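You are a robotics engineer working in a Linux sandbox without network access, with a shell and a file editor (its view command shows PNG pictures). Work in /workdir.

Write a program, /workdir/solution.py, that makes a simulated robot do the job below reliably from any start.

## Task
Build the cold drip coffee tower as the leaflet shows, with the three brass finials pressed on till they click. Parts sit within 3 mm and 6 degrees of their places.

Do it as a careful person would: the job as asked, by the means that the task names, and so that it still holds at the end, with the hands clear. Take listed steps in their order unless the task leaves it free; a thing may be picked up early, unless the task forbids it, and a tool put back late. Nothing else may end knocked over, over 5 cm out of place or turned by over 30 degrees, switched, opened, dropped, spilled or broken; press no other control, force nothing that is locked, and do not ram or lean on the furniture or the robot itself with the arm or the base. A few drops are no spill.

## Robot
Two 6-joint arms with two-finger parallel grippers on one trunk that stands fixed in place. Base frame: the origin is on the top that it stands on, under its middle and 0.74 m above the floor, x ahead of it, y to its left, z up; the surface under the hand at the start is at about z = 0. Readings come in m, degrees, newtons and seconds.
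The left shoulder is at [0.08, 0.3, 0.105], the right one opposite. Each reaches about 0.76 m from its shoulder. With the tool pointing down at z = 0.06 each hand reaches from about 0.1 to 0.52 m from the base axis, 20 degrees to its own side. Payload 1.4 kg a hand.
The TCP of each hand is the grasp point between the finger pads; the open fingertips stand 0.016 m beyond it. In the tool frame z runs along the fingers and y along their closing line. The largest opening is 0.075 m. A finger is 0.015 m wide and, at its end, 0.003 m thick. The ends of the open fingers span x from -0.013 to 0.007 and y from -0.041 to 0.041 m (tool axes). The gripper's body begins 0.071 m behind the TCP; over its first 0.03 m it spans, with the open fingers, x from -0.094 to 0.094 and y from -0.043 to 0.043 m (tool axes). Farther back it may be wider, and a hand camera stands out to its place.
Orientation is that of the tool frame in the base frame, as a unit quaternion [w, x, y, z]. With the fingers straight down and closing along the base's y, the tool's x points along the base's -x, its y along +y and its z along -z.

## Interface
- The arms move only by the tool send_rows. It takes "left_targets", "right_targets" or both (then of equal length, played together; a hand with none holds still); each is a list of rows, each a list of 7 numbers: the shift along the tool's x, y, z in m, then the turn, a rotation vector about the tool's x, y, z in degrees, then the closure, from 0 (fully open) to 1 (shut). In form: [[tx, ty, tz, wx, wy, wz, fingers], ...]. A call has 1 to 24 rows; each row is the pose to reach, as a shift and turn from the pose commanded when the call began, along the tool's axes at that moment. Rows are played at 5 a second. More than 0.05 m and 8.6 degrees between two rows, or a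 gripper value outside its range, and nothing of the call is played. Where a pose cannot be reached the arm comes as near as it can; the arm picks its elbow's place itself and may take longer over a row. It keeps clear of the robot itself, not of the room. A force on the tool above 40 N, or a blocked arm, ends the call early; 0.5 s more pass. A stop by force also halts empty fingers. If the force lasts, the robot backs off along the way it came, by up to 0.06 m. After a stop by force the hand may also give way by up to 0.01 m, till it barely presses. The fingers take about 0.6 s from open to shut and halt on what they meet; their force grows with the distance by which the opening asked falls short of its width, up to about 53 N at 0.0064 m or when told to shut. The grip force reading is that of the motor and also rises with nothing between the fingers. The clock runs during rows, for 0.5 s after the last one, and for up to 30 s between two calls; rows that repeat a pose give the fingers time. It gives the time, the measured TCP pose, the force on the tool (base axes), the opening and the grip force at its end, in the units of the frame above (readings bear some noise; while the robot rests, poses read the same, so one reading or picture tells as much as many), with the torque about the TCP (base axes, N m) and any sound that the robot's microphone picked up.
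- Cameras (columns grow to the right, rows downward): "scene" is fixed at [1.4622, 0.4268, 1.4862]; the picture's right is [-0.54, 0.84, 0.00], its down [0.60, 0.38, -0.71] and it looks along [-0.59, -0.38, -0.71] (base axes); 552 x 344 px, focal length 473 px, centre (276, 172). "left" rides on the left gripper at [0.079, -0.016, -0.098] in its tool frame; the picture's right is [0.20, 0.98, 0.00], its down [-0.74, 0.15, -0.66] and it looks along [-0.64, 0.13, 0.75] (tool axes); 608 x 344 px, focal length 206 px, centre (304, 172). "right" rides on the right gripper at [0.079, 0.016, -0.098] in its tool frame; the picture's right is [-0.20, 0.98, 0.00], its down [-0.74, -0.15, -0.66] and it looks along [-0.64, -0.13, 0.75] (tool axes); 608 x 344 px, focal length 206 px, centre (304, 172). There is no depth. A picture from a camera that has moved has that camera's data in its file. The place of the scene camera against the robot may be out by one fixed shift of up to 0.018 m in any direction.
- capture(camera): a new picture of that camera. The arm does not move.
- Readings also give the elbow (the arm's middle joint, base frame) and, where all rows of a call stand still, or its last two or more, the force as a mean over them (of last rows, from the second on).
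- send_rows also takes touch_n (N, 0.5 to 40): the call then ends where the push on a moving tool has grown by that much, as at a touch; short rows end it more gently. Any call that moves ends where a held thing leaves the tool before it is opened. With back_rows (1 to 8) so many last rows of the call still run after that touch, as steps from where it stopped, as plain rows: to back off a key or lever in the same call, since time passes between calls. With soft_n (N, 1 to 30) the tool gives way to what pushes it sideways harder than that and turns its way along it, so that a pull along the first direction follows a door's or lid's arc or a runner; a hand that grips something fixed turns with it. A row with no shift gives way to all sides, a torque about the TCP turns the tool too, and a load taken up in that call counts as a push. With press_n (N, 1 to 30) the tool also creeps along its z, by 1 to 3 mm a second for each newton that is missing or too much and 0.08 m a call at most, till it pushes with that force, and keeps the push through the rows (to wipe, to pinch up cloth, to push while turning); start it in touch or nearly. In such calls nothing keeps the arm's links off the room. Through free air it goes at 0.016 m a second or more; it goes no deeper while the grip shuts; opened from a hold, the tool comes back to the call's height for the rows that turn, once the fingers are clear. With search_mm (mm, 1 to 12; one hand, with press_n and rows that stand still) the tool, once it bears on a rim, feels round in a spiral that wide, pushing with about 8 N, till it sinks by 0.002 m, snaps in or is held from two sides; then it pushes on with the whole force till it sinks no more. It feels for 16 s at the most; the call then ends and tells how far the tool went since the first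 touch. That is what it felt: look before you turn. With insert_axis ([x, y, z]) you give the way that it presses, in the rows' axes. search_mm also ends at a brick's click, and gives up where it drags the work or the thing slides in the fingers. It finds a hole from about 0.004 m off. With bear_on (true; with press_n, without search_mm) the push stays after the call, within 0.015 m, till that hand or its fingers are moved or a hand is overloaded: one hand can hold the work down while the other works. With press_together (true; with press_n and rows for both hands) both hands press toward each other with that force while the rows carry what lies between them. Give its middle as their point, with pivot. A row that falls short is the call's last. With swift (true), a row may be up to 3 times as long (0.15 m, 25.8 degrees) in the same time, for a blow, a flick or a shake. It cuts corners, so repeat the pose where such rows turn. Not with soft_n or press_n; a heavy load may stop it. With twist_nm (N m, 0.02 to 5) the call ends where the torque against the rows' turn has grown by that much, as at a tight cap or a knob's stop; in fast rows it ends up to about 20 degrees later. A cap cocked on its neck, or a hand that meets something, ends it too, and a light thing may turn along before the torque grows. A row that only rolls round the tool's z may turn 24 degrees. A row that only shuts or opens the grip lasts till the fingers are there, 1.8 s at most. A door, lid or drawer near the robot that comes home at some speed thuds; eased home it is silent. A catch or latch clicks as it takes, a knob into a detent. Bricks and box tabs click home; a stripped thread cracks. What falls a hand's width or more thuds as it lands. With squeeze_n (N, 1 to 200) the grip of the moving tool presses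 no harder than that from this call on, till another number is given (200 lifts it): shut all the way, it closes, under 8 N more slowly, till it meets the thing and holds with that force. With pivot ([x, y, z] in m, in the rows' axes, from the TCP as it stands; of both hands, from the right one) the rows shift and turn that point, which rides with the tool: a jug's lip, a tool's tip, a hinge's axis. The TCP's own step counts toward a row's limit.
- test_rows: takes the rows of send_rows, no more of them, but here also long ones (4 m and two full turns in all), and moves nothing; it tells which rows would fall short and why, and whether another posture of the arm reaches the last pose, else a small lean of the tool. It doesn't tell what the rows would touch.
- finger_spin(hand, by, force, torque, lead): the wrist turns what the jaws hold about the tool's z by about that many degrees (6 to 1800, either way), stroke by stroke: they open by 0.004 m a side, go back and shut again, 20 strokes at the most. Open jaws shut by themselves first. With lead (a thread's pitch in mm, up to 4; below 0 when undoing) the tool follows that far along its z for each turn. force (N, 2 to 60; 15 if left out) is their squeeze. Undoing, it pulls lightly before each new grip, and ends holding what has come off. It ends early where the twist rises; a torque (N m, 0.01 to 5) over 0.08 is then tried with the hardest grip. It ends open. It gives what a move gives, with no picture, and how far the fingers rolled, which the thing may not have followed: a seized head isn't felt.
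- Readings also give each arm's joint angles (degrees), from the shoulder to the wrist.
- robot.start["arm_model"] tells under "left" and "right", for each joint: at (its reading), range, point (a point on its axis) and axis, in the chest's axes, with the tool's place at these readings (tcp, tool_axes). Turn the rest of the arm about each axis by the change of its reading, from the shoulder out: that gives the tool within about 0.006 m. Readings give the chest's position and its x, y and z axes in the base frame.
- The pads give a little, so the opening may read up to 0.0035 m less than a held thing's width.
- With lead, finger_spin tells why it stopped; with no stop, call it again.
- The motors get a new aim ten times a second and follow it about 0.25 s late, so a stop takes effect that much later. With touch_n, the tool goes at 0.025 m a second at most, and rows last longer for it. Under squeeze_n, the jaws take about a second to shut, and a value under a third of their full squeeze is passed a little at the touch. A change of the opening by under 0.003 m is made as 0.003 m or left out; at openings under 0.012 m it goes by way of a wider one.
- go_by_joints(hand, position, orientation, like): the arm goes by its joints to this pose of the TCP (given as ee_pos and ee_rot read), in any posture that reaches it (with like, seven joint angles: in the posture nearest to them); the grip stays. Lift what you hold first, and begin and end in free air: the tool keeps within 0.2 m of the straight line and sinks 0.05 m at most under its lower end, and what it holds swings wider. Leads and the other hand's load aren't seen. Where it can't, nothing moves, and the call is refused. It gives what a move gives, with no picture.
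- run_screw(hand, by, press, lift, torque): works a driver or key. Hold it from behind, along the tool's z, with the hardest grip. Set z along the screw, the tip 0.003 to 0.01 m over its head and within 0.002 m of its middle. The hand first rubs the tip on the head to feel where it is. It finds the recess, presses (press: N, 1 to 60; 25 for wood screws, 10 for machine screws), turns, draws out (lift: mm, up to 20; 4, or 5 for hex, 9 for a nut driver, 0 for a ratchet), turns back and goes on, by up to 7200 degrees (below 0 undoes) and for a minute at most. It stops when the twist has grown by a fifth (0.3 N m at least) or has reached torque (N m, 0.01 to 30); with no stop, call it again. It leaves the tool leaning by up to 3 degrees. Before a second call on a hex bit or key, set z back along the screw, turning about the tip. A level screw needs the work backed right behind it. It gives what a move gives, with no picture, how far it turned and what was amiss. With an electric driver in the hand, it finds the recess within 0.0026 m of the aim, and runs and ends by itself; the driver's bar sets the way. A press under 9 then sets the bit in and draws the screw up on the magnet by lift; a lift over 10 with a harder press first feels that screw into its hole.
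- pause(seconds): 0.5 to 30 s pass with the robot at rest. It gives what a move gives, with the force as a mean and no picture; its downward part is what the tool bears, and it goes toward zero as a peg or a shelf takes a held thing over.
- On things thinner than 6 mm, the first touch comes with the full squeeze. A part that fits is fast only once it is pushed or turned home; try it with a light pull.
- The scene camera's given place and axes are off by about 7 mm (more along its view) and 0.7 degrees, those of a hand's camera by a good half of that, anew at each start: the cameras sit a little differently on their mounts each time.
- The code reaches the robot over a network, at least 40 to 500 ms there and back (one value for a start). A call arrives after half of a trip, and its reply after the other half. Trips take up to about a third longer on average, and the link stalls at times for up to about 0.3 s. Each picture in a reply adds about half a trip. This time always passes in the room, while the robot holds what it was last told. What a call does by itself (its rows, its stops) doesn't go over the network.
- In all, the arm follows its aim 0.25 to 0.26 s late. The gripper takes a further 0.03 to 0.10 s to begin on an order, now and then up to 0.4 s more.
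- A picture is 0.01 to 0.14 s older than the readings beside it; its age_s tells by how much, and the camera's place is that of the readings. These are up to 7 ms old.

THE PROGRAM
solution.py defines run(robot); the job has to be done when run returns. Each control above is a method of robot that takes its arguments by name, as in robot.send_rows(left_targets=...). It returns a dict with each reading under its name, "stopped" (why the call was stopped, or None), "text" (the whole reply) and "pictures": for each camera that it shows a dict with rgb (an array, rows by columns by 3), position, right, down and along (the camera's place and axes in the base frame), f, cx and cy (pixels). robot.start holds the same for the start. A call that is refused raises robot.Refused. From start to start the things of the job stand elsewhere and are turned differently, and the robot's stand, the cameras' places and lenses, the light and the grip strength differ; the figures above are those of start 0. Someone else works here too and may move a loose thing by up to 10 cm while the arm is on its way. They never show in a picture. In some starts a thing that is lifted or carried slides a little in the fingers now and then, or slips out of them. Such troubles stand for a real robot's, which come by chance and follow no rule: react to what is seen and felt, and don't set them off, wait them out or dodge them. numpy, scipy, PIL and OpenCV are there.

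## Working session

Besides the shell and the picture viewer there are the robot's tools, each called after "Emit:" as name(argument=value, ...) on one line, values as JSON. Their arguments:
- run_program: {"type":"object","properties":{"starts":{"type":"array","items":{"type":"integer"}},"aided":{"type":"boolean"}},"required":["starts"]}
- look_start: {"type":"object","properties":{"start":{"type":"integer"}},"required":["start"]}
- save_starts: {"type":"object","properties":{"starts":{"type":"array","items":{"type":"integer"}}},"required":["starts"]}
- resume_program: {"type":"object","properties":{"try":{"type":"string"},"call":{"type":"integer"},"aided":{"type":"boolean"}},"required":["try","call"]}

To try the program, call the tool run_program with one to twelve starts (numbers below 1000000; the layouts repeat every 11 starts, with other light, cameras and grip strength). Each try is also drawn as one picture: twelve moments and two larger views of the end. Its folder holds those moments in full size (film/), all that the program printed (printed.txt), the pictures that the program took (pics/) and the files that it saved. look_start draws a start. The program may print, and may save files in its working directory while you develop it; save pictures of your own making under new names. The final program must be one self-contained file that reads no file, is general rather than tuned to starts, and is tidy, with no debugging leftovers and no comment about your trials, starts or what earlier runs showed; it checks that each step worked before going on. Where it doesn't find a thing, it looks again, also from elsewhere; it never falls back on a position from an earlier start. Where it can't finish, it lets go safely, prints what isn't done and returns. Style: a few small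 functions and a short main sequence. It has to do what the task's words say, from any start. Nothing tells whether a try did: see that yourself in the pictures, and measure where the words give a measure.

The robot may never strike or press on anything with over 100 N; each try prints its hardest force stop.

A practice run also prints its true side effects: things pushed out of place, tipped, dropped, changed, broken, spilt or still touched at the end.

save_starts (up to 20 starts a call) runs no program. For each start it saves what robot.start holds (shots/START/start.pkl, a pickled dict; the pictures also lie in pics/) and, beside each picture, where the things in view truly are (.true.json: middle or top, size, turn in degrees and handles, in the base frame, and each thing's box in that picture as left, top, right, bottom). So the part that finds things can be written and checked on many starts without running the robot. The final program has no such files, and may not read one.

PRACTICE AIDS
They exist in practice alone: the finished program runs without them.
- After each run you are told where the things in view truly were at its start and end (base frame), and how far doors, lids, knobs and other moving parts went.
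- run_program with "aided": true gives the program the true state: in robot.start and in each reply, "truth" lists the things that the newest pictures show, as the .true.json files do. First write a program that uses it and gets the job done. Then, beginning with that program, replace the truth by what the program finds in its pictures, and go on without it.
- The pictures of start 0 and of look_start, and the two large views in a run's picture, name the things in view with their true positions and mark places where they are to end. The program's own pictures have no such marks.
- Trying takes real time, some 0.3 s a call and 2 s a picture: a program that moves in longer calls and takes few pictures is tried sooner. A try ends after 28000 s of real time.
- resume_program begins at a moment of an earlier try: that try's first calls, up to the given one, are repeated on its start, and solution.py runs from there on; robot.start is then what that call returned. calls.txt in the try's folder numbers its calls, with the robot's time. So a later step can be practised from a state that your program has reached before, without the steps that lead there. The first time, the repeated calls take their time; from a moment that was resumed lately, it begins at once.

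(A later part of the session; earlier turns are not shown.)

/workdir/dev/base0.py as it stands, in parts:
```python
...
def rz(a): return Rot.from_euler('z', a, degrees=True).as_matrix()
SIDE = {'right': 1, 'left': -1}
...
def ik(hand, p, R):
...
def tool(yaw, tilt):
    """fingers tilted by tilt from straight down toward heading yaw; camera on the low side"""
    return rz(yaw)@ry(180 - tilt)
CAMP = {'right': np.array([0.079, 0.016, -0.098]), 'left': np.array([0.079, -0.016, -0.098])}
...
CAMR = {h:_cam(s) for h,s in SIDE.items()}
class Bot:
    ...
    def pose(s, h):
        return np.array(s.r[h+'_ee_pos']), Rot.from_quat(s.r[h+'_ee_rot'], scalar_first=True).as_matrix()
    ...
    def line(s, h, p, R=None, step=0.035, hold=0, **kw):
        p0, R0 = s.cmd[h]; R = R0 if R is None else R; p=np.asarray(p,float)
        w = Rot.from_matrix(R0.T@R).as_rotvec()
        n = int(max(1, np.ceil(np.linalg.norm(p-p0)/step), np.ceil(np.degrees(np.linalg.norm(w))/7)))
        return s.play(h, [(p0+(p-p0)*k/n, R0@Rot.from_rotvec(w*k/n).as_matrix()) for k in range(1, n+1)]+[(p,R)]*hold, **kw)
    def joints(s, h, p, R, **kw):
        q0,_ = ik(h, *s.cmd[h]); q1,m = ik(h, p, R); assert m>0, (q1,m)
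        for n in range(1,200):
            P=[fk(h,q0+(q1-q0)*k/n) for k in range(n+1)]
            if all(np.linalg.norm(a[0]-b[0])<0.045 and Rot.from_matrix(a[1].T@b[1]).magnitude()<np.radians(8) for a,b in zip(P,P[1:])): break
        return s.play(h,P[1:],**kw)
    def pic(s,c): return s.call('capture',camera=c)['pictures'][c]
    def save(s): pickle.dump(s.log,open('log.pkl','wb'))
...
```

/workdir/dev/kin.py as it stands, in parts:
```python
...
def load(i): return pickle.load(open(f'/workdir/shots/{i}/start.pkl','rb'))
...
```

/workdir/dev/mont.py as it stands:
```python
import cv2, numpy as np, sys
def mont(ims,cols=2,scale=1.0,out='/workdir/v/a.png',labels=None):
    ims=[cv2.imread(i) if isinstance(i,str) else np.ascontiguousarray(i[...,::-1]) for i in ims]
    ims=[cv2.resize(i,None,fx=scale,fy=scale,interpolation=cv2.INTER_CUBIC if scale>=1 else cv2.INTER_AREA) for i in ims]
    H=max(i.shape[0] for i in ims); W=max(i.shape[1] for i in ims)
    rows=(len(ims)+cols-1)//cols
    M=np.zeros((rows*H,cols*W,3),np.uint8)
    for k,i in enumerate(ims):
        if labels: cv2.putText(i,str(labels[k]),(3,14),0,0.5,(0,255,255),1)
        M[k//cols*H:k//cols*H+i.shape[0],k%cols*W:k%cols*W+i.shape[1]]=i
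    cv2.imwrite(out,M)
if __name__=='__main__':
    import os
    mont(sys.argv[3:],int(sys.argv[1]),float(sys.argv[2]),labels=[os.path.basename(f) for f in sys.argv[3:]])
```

View /workdir/v/a.png

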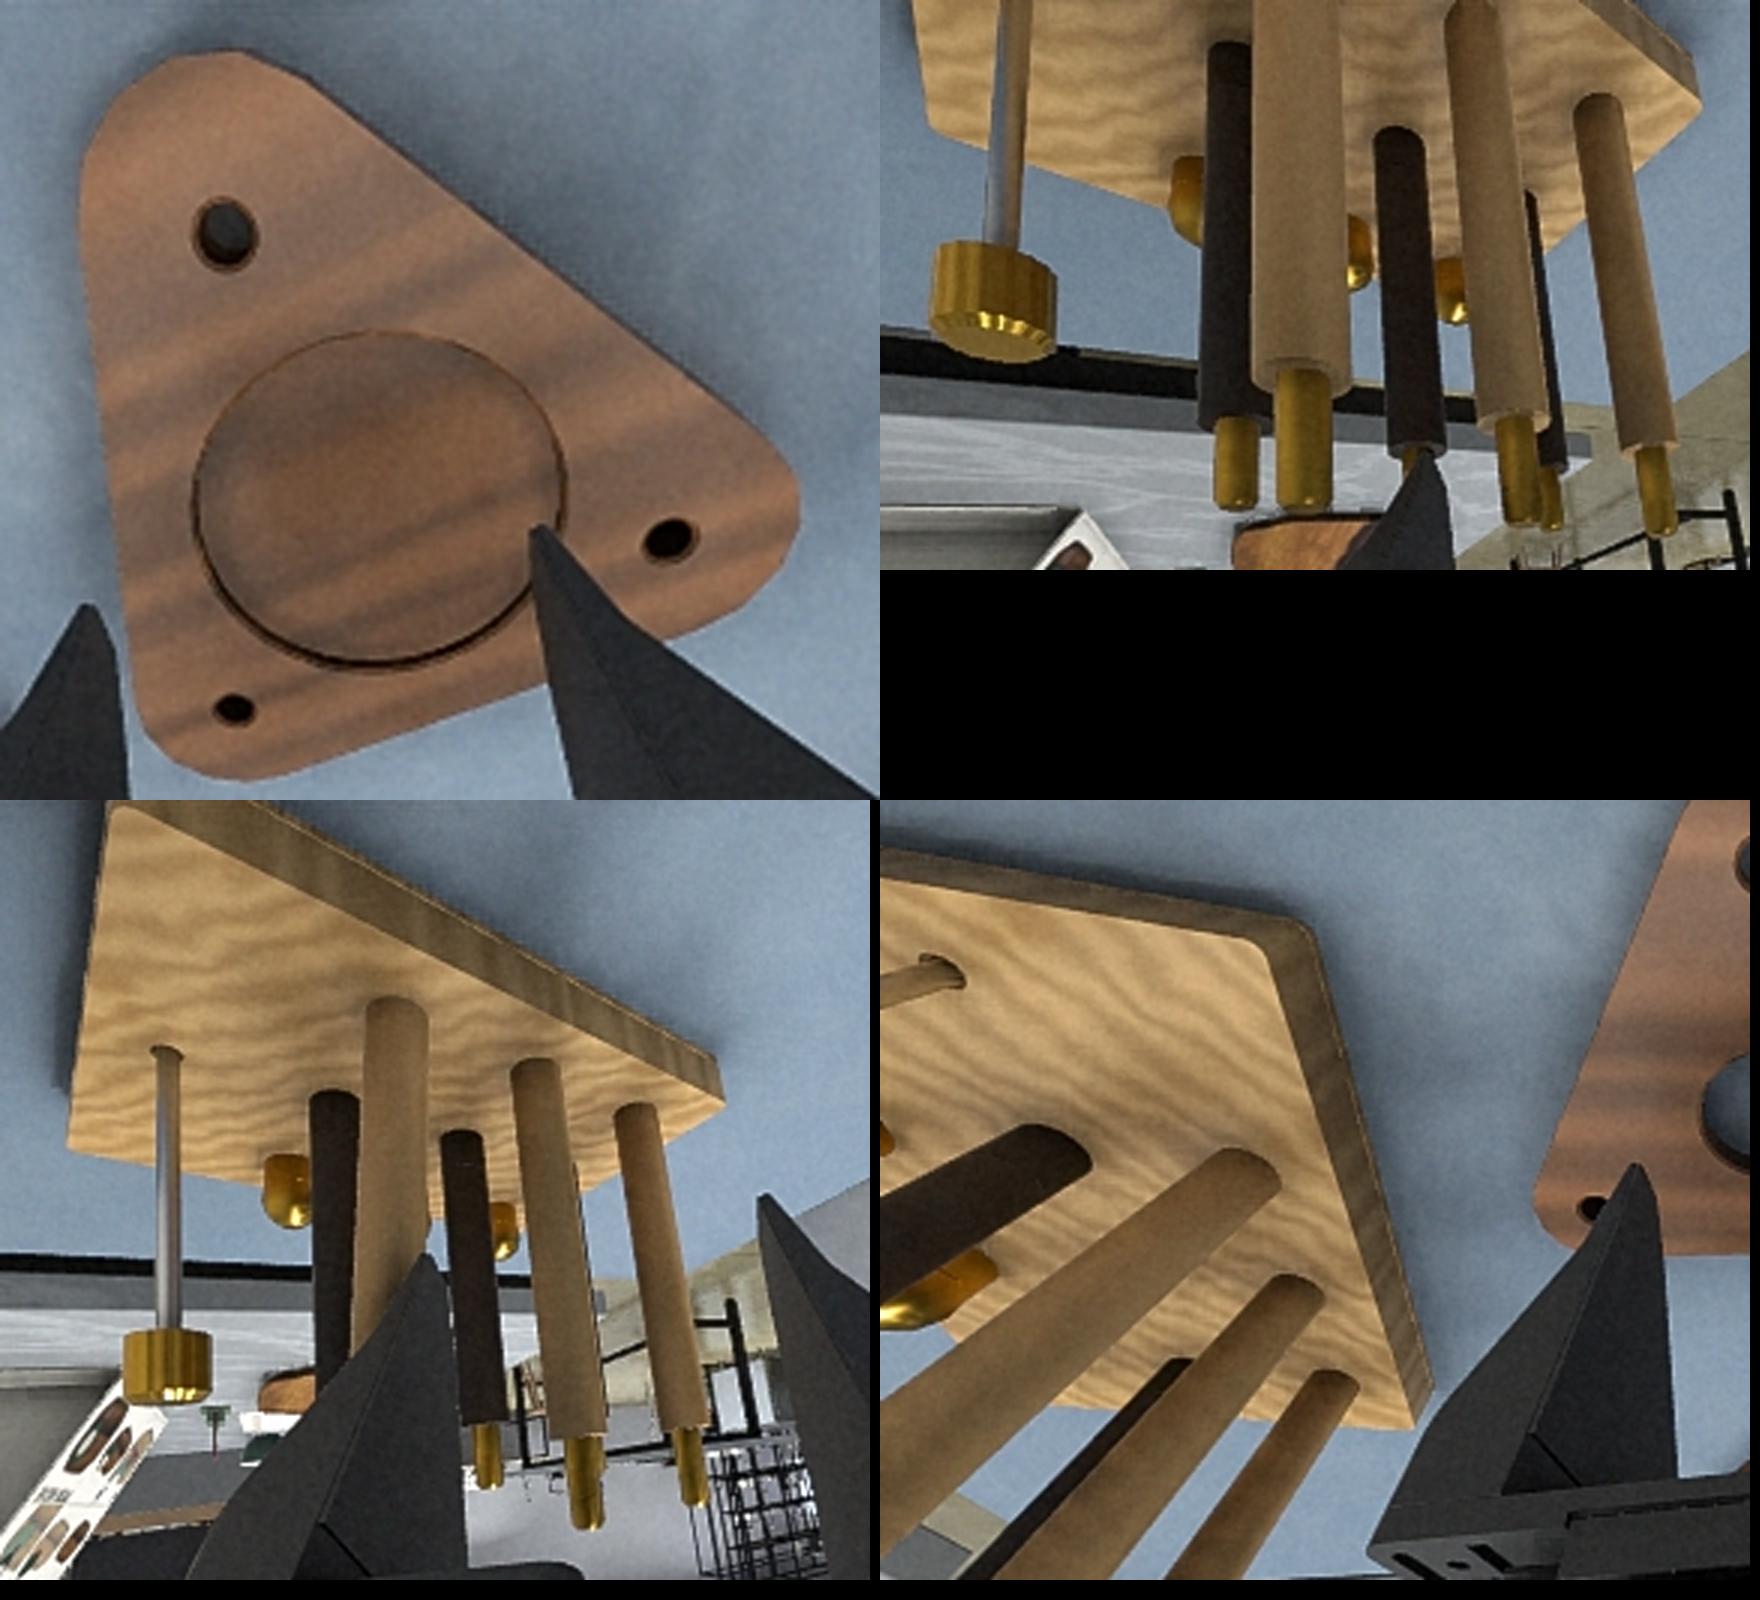

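View /workdir/runs/004_start0/film.png

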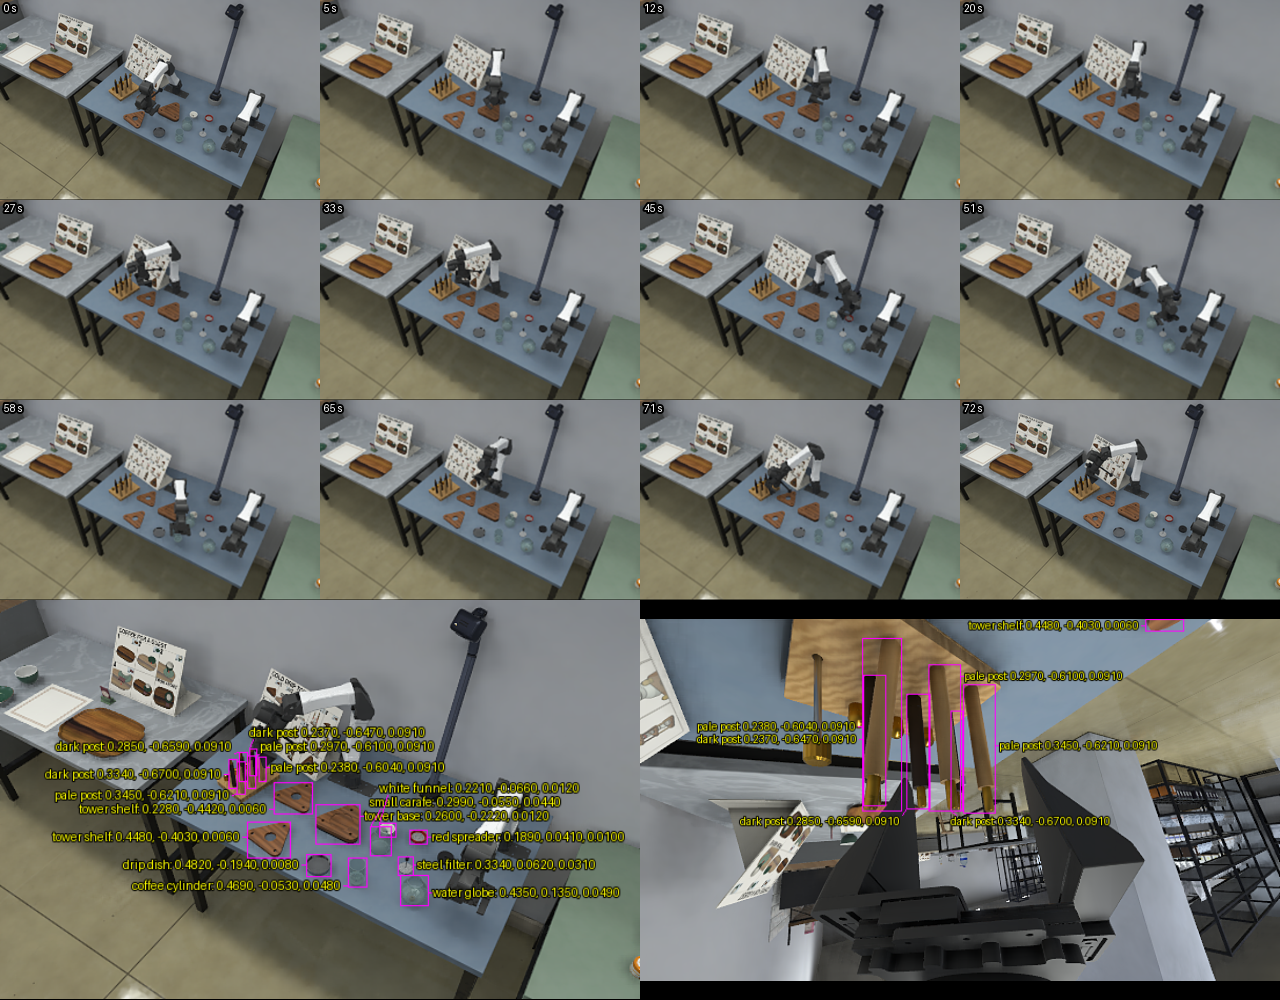

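```bash
cd /workdir; cat > dev/vis0.py <<'EOF'
import sys; sys.path.insert(0,'/workdir/dev')
from base0 import *
import cv2
from scipy.optimize import least_squares
from scipy.ndimage import map_coordinates
def rv(w): return Rot.from_rotvec(w).as_matrix()
class Cam:
    def __init__(s,pic):
        s.rgb=pic['rgb']; s.p=np.array(pic['position'],float); R=np.stack([pic['right'],pic['down'],pic['along']],1); s.R=Rot.from_matrix(R).as_matrix()
        s.f=pic['f']; s.c=np.array([pic['cx'],pic['cy']])-0.5
        s.img=cv2.GaussianBlur(s.rgb.astype(np.float32),(0,0),0.7)
        i=s.img; s.wood=(i[...,0]-i[...,2])/(i.sum(2)+30)
    def proj(s,P,p=None,R=None):
        X=(np.asarray(P)-(s.p if p is None else p))@(s.R if R is None else R)
        return s.c+s.f*X[...,:2]/np.maximum(X[...,2:],1e-3)
def samp(im,uv):
    if im.ndim==2: return map_coordinates(im,[uv[...,1],uv[...,0]],order=1,mode='nearest')
    return np.stack([samp(im[...,k],uv) for k in range(im.shape[2])],-1)
def outline(Rc,r,n=14):
    """points and outward normals on straight sides; apex toward +x"""
    P=[];N=[]
    for k in range(3):
        a=np.radians(120*k); b=np.radians(120*k+120); m=np.radians(120*k+60)
        nn=np.array([np.cos(m),np.sin(m)])
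        for t in np.linspace(0.02,0.98,n):
            P.append(Rc*((1-t)*np.array([np.cos(a),np.sin(a)])+t*np.array([np.cos(b),np.sin(b)]))+r*nn); N.append(nn)
        for d in (-36,-12,12,36):
            e=a+np.radians(d); nn=np.array([np.cos(e),np.sin(e)])
            P.append(Rc*np.array([np.cos(a),np.sin(a)])+r*nn); N.append(nn)
    return np.array(P),np.array(N)
def caps(path,cam='right'):
    L=pickle.load(open(path+'/log.pkl','rb'))
    return [(i,e[2]) for i,e in enumerate(L) if e[0]=='capture' and cam in e[2]['pictures']],L
def things(r):
    T=r['truth']; return T['things'] if isinstance(T,dict) else T
EOF
cat > dev/a1.py <<'EOF'
from vis0 import *
from mont import mont
C,L=caps('runs/004_start0')
ims=[]
for i,r in C[:15]:
    c=Cam(r['pictures']['right']); im=c.rgb.copy()
    for t in things(L[0][2]):
        if 'tower' in t['name']:
            rr=0.026 if 'base' in t['name'] else 0.0195
            P,N=outline(0.07,rr); R=rz(t['yaw']+90)
            X=np.c_[P-[0.0175,0],np.full(len(P),t['size'][2]/2)]@R.T+t['centre']
            for u in c.proj(X): 
                if abs(u).max()<2000: cv2.circle(im,tuple(np.round(u).astype(int)),1,(0,255,0),-1)
    ims.append(im)
mont(ims,3,1)
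EOF
python3 dev/a1.py
```

```text
(no output)
```

View /workdir/v/a.png

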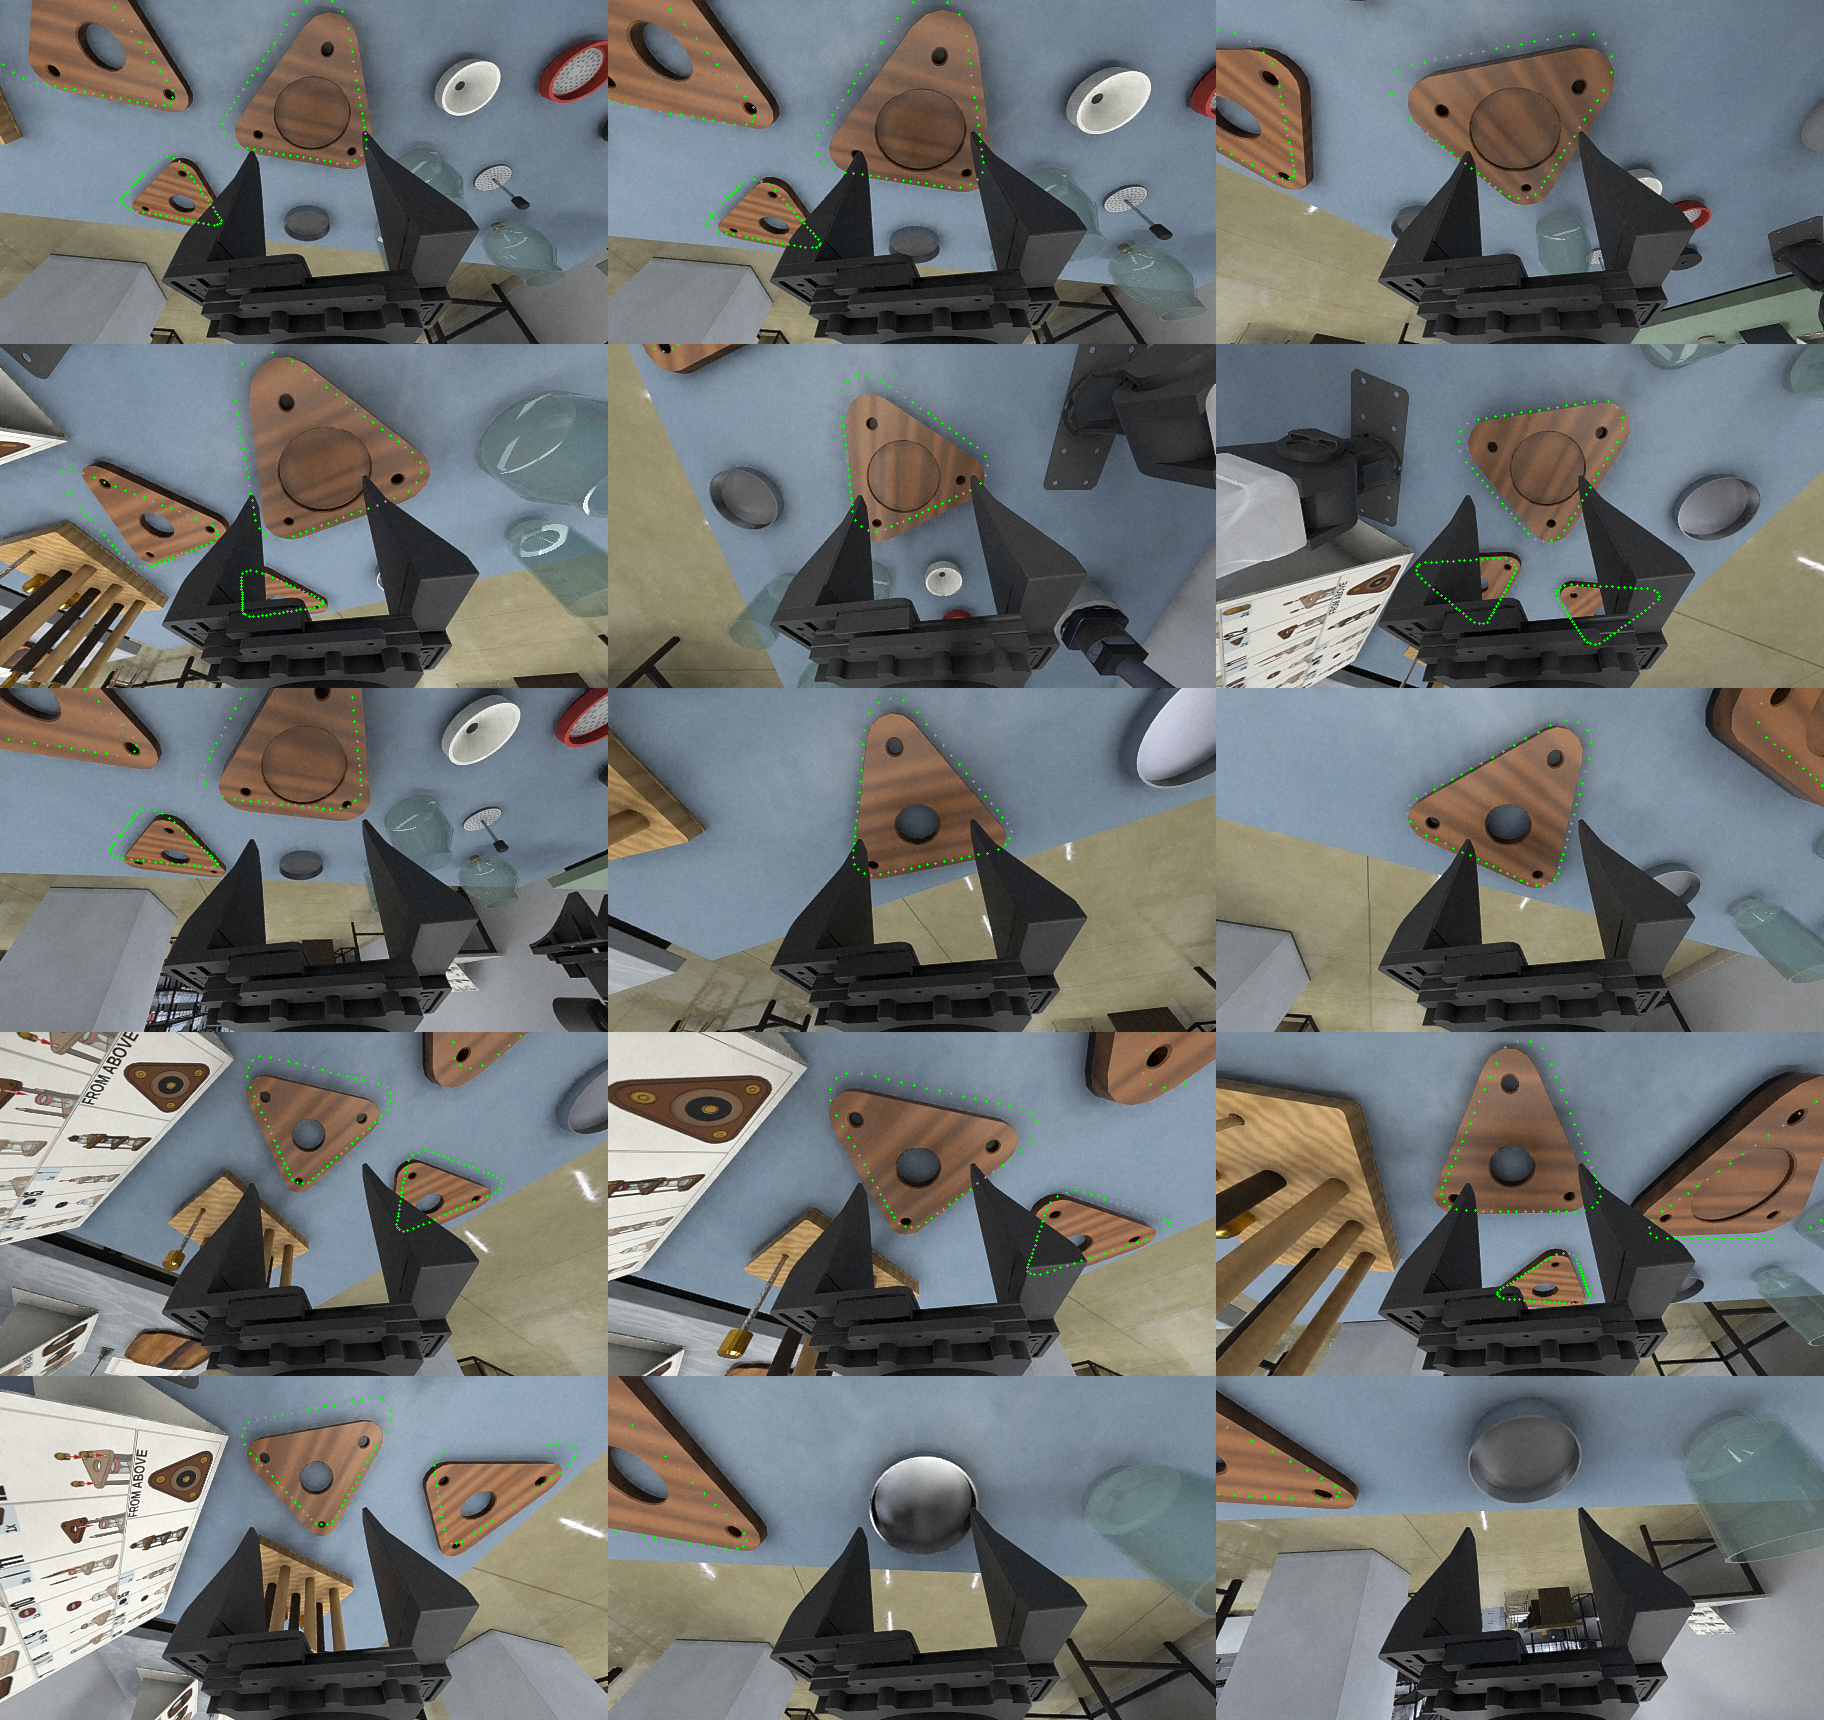

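```bash
cd /workdir; cat >> dev/vis0.py <<'EOF'
def edge(c,uv,nrm,k,chan,need=None):
    """offset along nrm of strongest falling edge"""
    s=np.arange(-k-1,k+1.01,0.5)
    pr=samp(chan,uv[:,None]+s[None,:,None]*nrm[:,None])
    g=pr[:,:-4]-pr[:,4:]; ss=s[2:-2]
    j=np.clip(g.argmax(1),1,g.shape[1]-2); n=np.arange(len(g))
    a,b,d=g[n,j-1],g[n,j],g[n,j+1]
    off=ss[j]+0.5*np.clip(0.5*(a-d)/np.minimum(a-2*b+d,-1e-9),-1,1)
    return off,b
def plate_sil(pose,Rc,r,h,cp):
    P,N=outline(Rc,r); R=rz(pose[2])
    P=np.c_[P,np.zeros(len(P))]@R.T+[pose[0],pose[1],0]; N=np.c_[N,np.zeros(len(N))]@R.T
    P[:,2]=np.where(((cp-P)*N).sum(1)>0,0,h)
    return P,N
def img_normal(c,P,N,p=None,R=None):
    T=np.cross([0,0,1.],N); uv=c.proj(P,p,R); t=c.proj(P+1e-4*T,p,R)-uv; n=np.c_[t[:,1],-t[:,0]]; n/=np.linalg.norm(n,axis=1)[:,None]+1e-12
    n*=np.sign((n*(c.proj(P+1e-4*N,p,R)-uv)).sum(1))[:,None]
    return uv,n
def measure_plate(c,pose,Rc,r,h,k):
    P,N=plate_sil(pose,Rc,r,h,c.p); uv,n=img_normal(c,P,N)
    off,g=edge(c,uv,n,k,c.wood); e=uv+off[:,None]*n
    ok=(e[:,0]>3)&(e[:,0]<604)&(e[:,1]>3)&(e[:,1]<340)&(g>0.08)&(samp(c.wood,e+3*n)<-0.05)&(samp(c.wood,e-2.5*n)>0.04)&((P-c.p)@c.R[:,2]>0.03)
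    ins=samp(c.img,e-3*n); ok&=(ins[:,0]-ins[:,1])>0.45*(ins[:,0]-ins[:,2])
    return ok,e,n
EOF
cat > dev/a2.py <<'EOF'
from vis0 import *
from mont import mont
import sys
run=sys.argv[1]
C,L=caps(run)
PL=[]
for t in things(L[0][2]):
    if 'tower' in t['name']:
        R=rz(t['yaw']+90); c=np.array(t['centre'])+R@[-0.0175,0,0]
        PL.append([np.array([c[0],c[1],t['yaw']+90]),0 if 'base' in t['name'] else 1,t['size'][2]])
G=np.array([0.07,0.026,0.0195])
cams=[]
for i,r in C:
    c=Cam(r['pictures']['right']); c.r=r; c.i=i; c.p0=c.p.copy(); c.R0=c.R.copy()
    for k in (22,14,8,4,3):
        M=[measure_plate(c,p,G[0],G[1+ty],h,k) for p,ty,h in PL]
        def res(x):
            p=c.p0+x[:3]; R=rv(x[3:])@c.R0
            return np.concatenate([((c.proj(plate_sil(pp,G[0],G[1+ty],h,c.p)[0],p,R)-e)*n).sum(1)[ok] for (pp,ty,h),(ok,e,n) in zip(PL,M)]+[x[:3]/0.01,x[3:]/0.07])
        x=least_squares(res,np.r_[c.p-c.p0,Rot.from_matrix(c.R@c.R0.T).as_rotvec()],loss='cauchy',f_scale=max(0.5,k/6),x_scale=0.01).x
        c.p=c.p0+x[:3]; c.R=rv(x[3:])@c.R0
    rs=res(x)[:-6]
    print(i,len(rs),np.median(abs(rs)) if len(rs) else 0,x[:3]*1000,np.degrees(x[3:]))
    if len(rs)>45 and np.median(abs(rs))<0.6: cams.append(c)
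# bundle
for it in range(2):
    M=[[measure_plate(c,p,G[0],G[1+ty],h,2) for p,ty,h in PL] for c in cams]
    P0=np.array([p[0] for p in PL])
    def res(x):
        g=G+x[:3]; f=x[3]; k1=x[4]; pl=P0+x[5:14].reshape(3,3)*[1,1,57.3]; out=[x[5:14]/np.tile([0.0004,0.0004,0.005],3)*0.2,[(g[0]*3**.5+2*g[1]-0.173)/0.001,(g[0]*3**.5+2*g[2]-0.160)/0.001]]
        for j,c in enumerate(cams):
            d=x[14+6*j:20+6*j]; p=c.p+d[:3]; R=rv(d[3:])@c.R
            for pp,(_,ty,h),(ok,e,n) in zip(pl,PL,M[j]):
                uv=c.proj(plate_sil(pp,g[0],g[1+ty],h,c.p)[0],p,R)-c.c
                uv=c.c+uv*(1+f+k1*(uv**2).sum(1,keepdims=True)/c.f**2)
                out.append(((uv-e)*n).sum(1)[ok])
        return np.concatenate(out)
    s=least_squares(res,np.zeros(14+6*len(cams)),loss='cauchy',f_scale=0.4,x_scale=0.01,max_nfev=12); x=s.x
    print('G',G+x[:3],'f',x[3],'k1',x[4],x[5:14],np.median(abs(s.fun)))
    G=G+x[:3]
    for p,d in zip(PL,x[5:14].reshape(3,3)*[1,1,57.3]): p[0]=p[0]+d
    for j,c in enumerate(cams):
        d=x[14+6*j:20+6*j]; c.p=c.p+d[:3]; c.R=rv(d[3:])@c.R
for c in cams:
    R=Rot.from_quat(c.r['right_ee_rot'],scalar_first=True).as_matrix()
    print(c.i,np.array(c.r['right_joint angles'])[[0,1,3,4,5,6]],(c.p-c.p0)*1000,Rot.from_matrix(c.R@c.R0.T).as_rotvec(degrees=True))
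pickle.dump((cams,PL,G),open('v/cams.pkl','wb'))
EOF
time python3 dev/a2.py runs/004_start0
```

```text
3 120 0.2839310693123539 [ 6.4911 -2.1848  7.4816] [-2.0925  3.2471 -0.5982]
5 105 0.20623726774016804 [ 5.9521 -5.3138  7.8671] [-1.6193  3.0235 -0.4681]
7 71 0.2548072074680692 [  5.5867 -11.408    7.3998] [-0.9215  2.5409 -0.0715]
9 108 0.27084260468980514 [ 5.577  -1.7827  7.9054] [-1.2299  3.8694 -0.1295]
11 56 0.19128287415176926 [ 9.4515 -1.2582  5.3417] [-3.004   1.9932 -0.5445]
13 77 0.23012184397126756 [ 4.2531 -1.7129  2.9889] [-0.0556  2.8742  0.2606]
15 109 0.27758633560102286 [-0.0637 -8.4483  3.6508] [-1.4624  3.2773 -0.3242]
17 39 0.07475114007433402 [-9.0866  1.2893  0.0937] [ 0.8385 -0.8321  0.2662]
19 58 0.22775861782723317 [ 0.147  -1.913   6.2556] [ 0.786   2.1993 -0.2725]
21 97 0.25718068888183093 [3.657  7.8436 8.8849] [2.2601 2.225  0.2142]
23 64 0.24185900154155238 [ 5.0636  9.0751 11.3971] [2.2522 2.6817 0.0465]
25 87 0.29106331112886263 [-1.0926 -1.2885 -4.8038] [ 3.7128  0.5854 -0.1997]
27 104 0.2763836041489721 [4.4652 8.2529 9.586 ] [2.7181 2.3059 0.0919]
29 27 0.09619585225120975 [ 1.9256 -6.9385 11.1348] [-0.1736  3.4626  0.67  ]
31 21 0.08074711388357503 [-0.3084 -3.0805  7.7226] [-0.8555  4.3732 -0.3669]
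33 40 0.07655568613975611 [  5.2979 -16.8613  17.8038] [-1.9844  1.9819  0.4604]
35 24 0.1252775672038971 [  2.3379 -15.1819   1.0339] [-2.3583 -1.2797  0.9346]
37 36 0.06030425382349071 [  5.3838 -17.2376  17.5598] [-1.9383  1.9169  0.4223]
39 0 0 [0. 0. 0.] [0. 0. 0.]
41 0 0 [0. 0. 0.] [0. 0. 0.]
43 0 0 [0. 0. 0.] [0. 0. 0.]
45 0 0 [0. 0. 0.] [0. 0. 0.]
47 0 0 [0. 0. 0.] [0. 0. 0.]
49 0 0 [0. 0. 0.] [0. 0. 0.]
51 0 0 [0. 0. 0.] [0. 0. 0.]
53 0 0 [0. 0. 0.] [0. 0. 0.]
55 9 0.10347837687735217 [  1.4077 -12.9008   0.169 ] [-1.7255 -0.2251  0.0092]
57 0 0 [0. 0. 0.] [0. 0. 0.]
59 0 0 [0. 0. 0.] [0. 0. 0.]
61 0 0 [0. 0. 0.] [0. 0. 0.]
63 0 0 [0. 0. 0.] [0. 0. 0.]
65 0 0 [0. 0. 0.] [0. 0. 0.]
67 104 0.3372694528106937 [-2.8839  3.3304  1.2339] [-0.7777  3.7934 -0.4253]
69 0 0 [0. 0. 0.] [0. 0. 0.]
71 12 0.05753996922592012 [1.4244 4.128  0.2099] [4.0511 2.4898 1.5589]
73 11 0.08015576296467875 [  7.7101   0.7778 -17.0782] [ 6.3534 -2.0534 -1.8822]
75 10 0.12105220275950251 [ 1.9725  2.4621 -6.691 ] [5.7385 0.317  0.3121]
77 0 0 [0. 0. 0.] [0. 0. 0.]
G [0.0704 0.0291 0.0215] f -0.020234752671299507 k1 -0.00910298791781207 [ 0.0005  0.0088  0.0076  0.01    0.0002 -0.0011 -0.0008 -0.0007 -0.0001] 0.15476824747259646
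G [0.0692 0.0293 0.0214] f -0.00482376315381929 k1 -0.0021207780252656175 [ 0.0005 -0.0012 -0.0003 -0.0012  0.0004 -0.0002  0.0015  0.0011  0.0003] 0.15574924923945604Traceback (most recent call last):
  File "/workdir/dev/a2.py", line 45, in <module>
    R=Rot.from_quat(c.r['right_ee_rot'],scalar_first=True).as_matrix()
                    ~~~^^^^^^^^^^^^^^^^
KeyError: 'right_ee_rot'

real	0m46.198s
user	0m47.677s
sys	0m0.155s
```

```bash
cd /workdir; python3 - <<'EOF'
import re
s=open('dev/vis0.py').read()
s=s.replace("""    return [(i,e[2]) for i,e in enumerate(L) if e[0]=='capture' and cam in e[2]['pictures']],L""","""    out=[]; last={}
    for i,e in enumerate(L):
        last={**last,**e[2]}
        if e[0]=='capture' and cam in e[2]['pictures']: out.append((i,last))
    return out,L""")
open('dev/vis0.py','w').write(s)
EOF
cat > dev/a3.py <<'EOF'
from vis0 import *
from mont import mont
C,L=caps('runs/004_start0')
print(L[3][2].keys(), L[3][2]['text'])
PL=[]
for t in things(L[0][2]):
    if 'tower' in t['name']:
        R=rz(t['yaw']+90); c=np.array(t['centre'])+R@[-0.0175,0,0]
        PL.append([np.array([c[0],c[1],t['yaw']+90]),0 if 'base' in t['name'] else 1,t['size'][2]])
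G=np.array([0.07,0.026,0.0195])
ims=[]
for idx,pi in ((1,0),(3,0),(8,1),(10,2)):
    i,r=C[idx]
    c=Cam(r['pictures']['right']); c.p0=c.p.copy(); c.R0=c.R.copy()
    for k in (22,14,8,4,3):
        M=[measure_plate(c,p,G[0],G[1+ty],h,k) for p,ty,h in PL]
        def res(x):
            p=c.p0+x[:3]; R=rv(x[3:])@c.R0
            return np.concatenate([((c.proj(plate_sil(pp,G[0],G[1+ty],h,c.p)[0],p,R)-e)*n).sum(1)[ok] for (pp,ty,h),(ok,e,n) in zip(PL,M)]+[x[:3]/0.01,x[3:]/0.07])
        x=least_squares(res,np.r_[c.p-c.p0,Rot.from_matrix(c.R@c.R0.T).as_rotvec()],loss='cauchy',f_scale=max(0.5,k/6),x_scale=0.01).x
        c.p=c.p0+x[:3]; c.R=rv(x[3:])@c.R0
    pp,ty,h=PL[pi]
    g=(np.arange(840)-420)*0.00025
    X,Y=np.meshgrid(g,g); P=np.stack([X,Y,0*X],-1)@rz(pp[2]).T+[pp[0],pp[1],h]
    uv=c.proj(P).astype(np.float32)
    im=cv2.remap(c.rgb,uv[...,0],uv[...,1],cv2.INTER_CUBIC)
    for p in outline(G[0],G[1+ty])[0]: cv2.circle(im,tuple(np.round(p/0.00025+420).astype(int)),1,(0,255,0),-1)
    for v in range(20,840,40): 
        for w in range(20,840,40): im[v,w]=255
    ims.append(im)
mont(ims,2,1)
EOF
python3 dev/a3.py
```

```text
dict_keys(['stopped', 'text', 'taken', 'truth', 'pictures']) taken
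```

View /workdir/v/a.png

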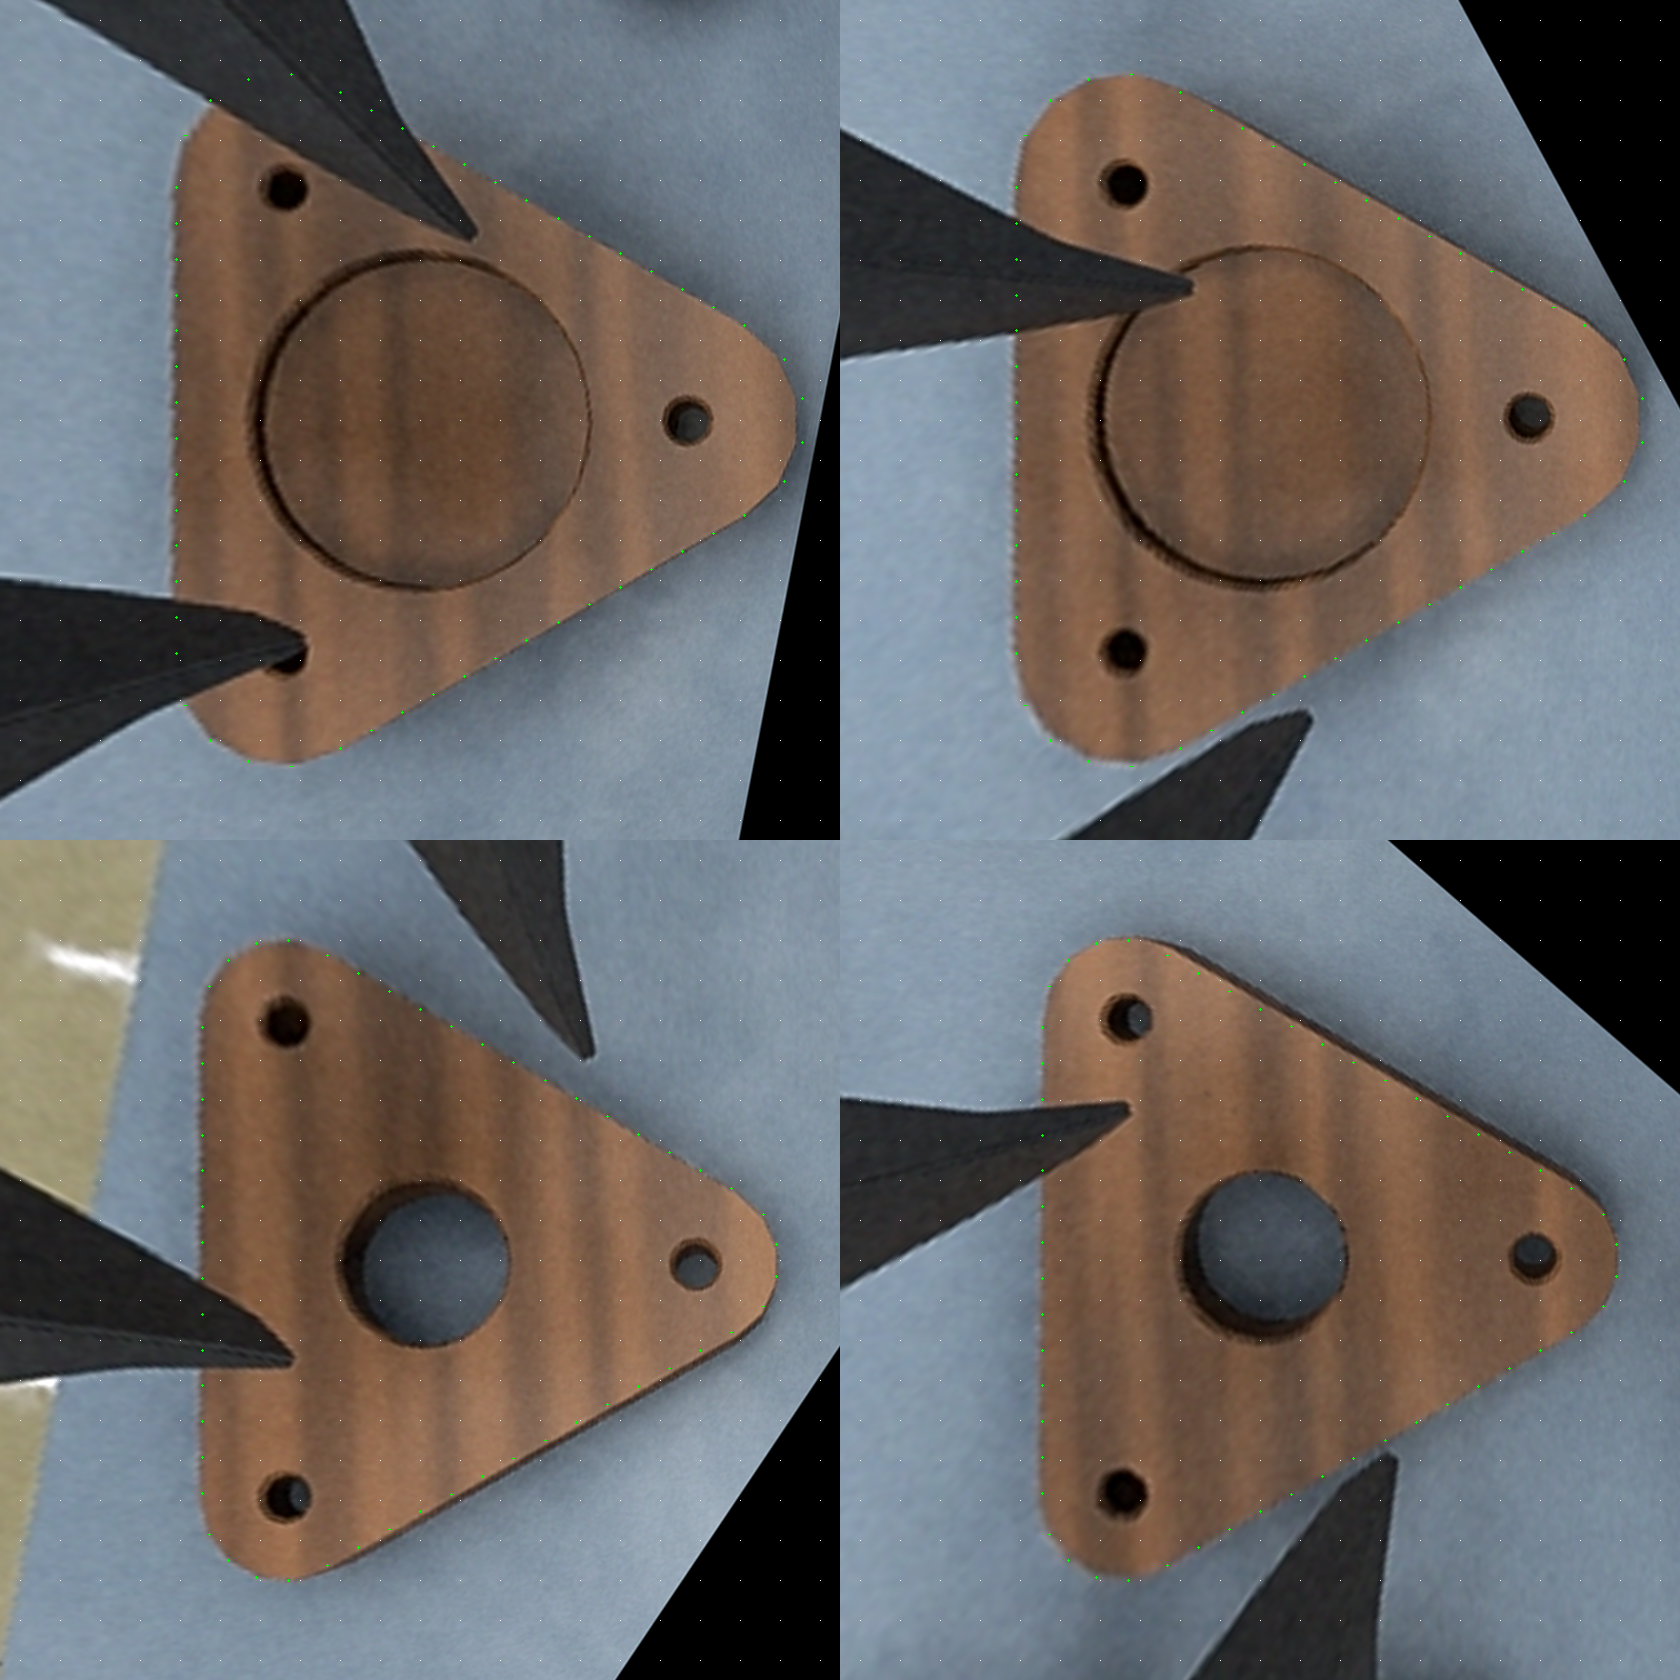

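```bash
cd /workdir; cat > dev/e3.py <<'EOF'
def head(p,h='right'): return np.degrees(np.arctan2(p[1]+0.3*SIDE[h],p[0]-0.06))
def run(robot):
    b=Bot(robot); h='right'
    T={}
    for t in robot.start['truth']['things'] if isinstance(robot.start['truth'],dict) else robot.start['truth']:
        T.setdefault(t['name'],[]).append(np.array(t['centre']))
    PL=T['tower base']+T['tower shelf']
    b.line(h,[0.36,-0.3,0.22],tool(0,20))
    rng=np.random.default_rng(1)
    V=[]
    while len(V)<56:
        p=np.array([rng.uniform(0.15,0.5),rng.uniform(-0.6,0.0),rng.uniform(0.15,0.36)])
        if p[1]<-0.45 and p[2]<0.24: continue
        R=tool(head(p)+rng.uniform(-100,100),rng.uniform(-40,45))@rz(rng.uniform(-20,20))
        q,m=ik(h,p,R)
        if m<4: continue
        c=p+R@CAMP[h]; Rc=R@CAMR[h]
        if c[1]<-0.42 and c[2]<0.25 or c[2]<0.2: continue
        n=0
        for P in PL:
            X=(P-c)@Rc; u=X[:2]/X[2]*206
            n+= X[2]>0 and abs(u[0])<230 and -130<u[1]<(20 if abs(u[0])<150 else 100)
        if n>=2: V.append((p,R,q))
    while V:
        k=int(np.argmin([abs(v[2]-b.q(h)).max()+rng.uniform(0,15) for v in V])); p,R,q=V.pop(k)
        b.joints(h,p,R); b.pic(h)
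        if len(V)%8==0:
            for d in ([0,0.01,0],[0,-0.01,0]):
                b.line(h,p+d); b.line(h,p); b.pic(h)
    for g in (0.3,0.6,1.0,0.0):
        b.line(h,b.cmd[h][0],grip=g,hold=5); b.pic(h)
    b.save()
EOF
cat dev/base0.py dev/e3.py > solution.py
```

```text
(no output)
```

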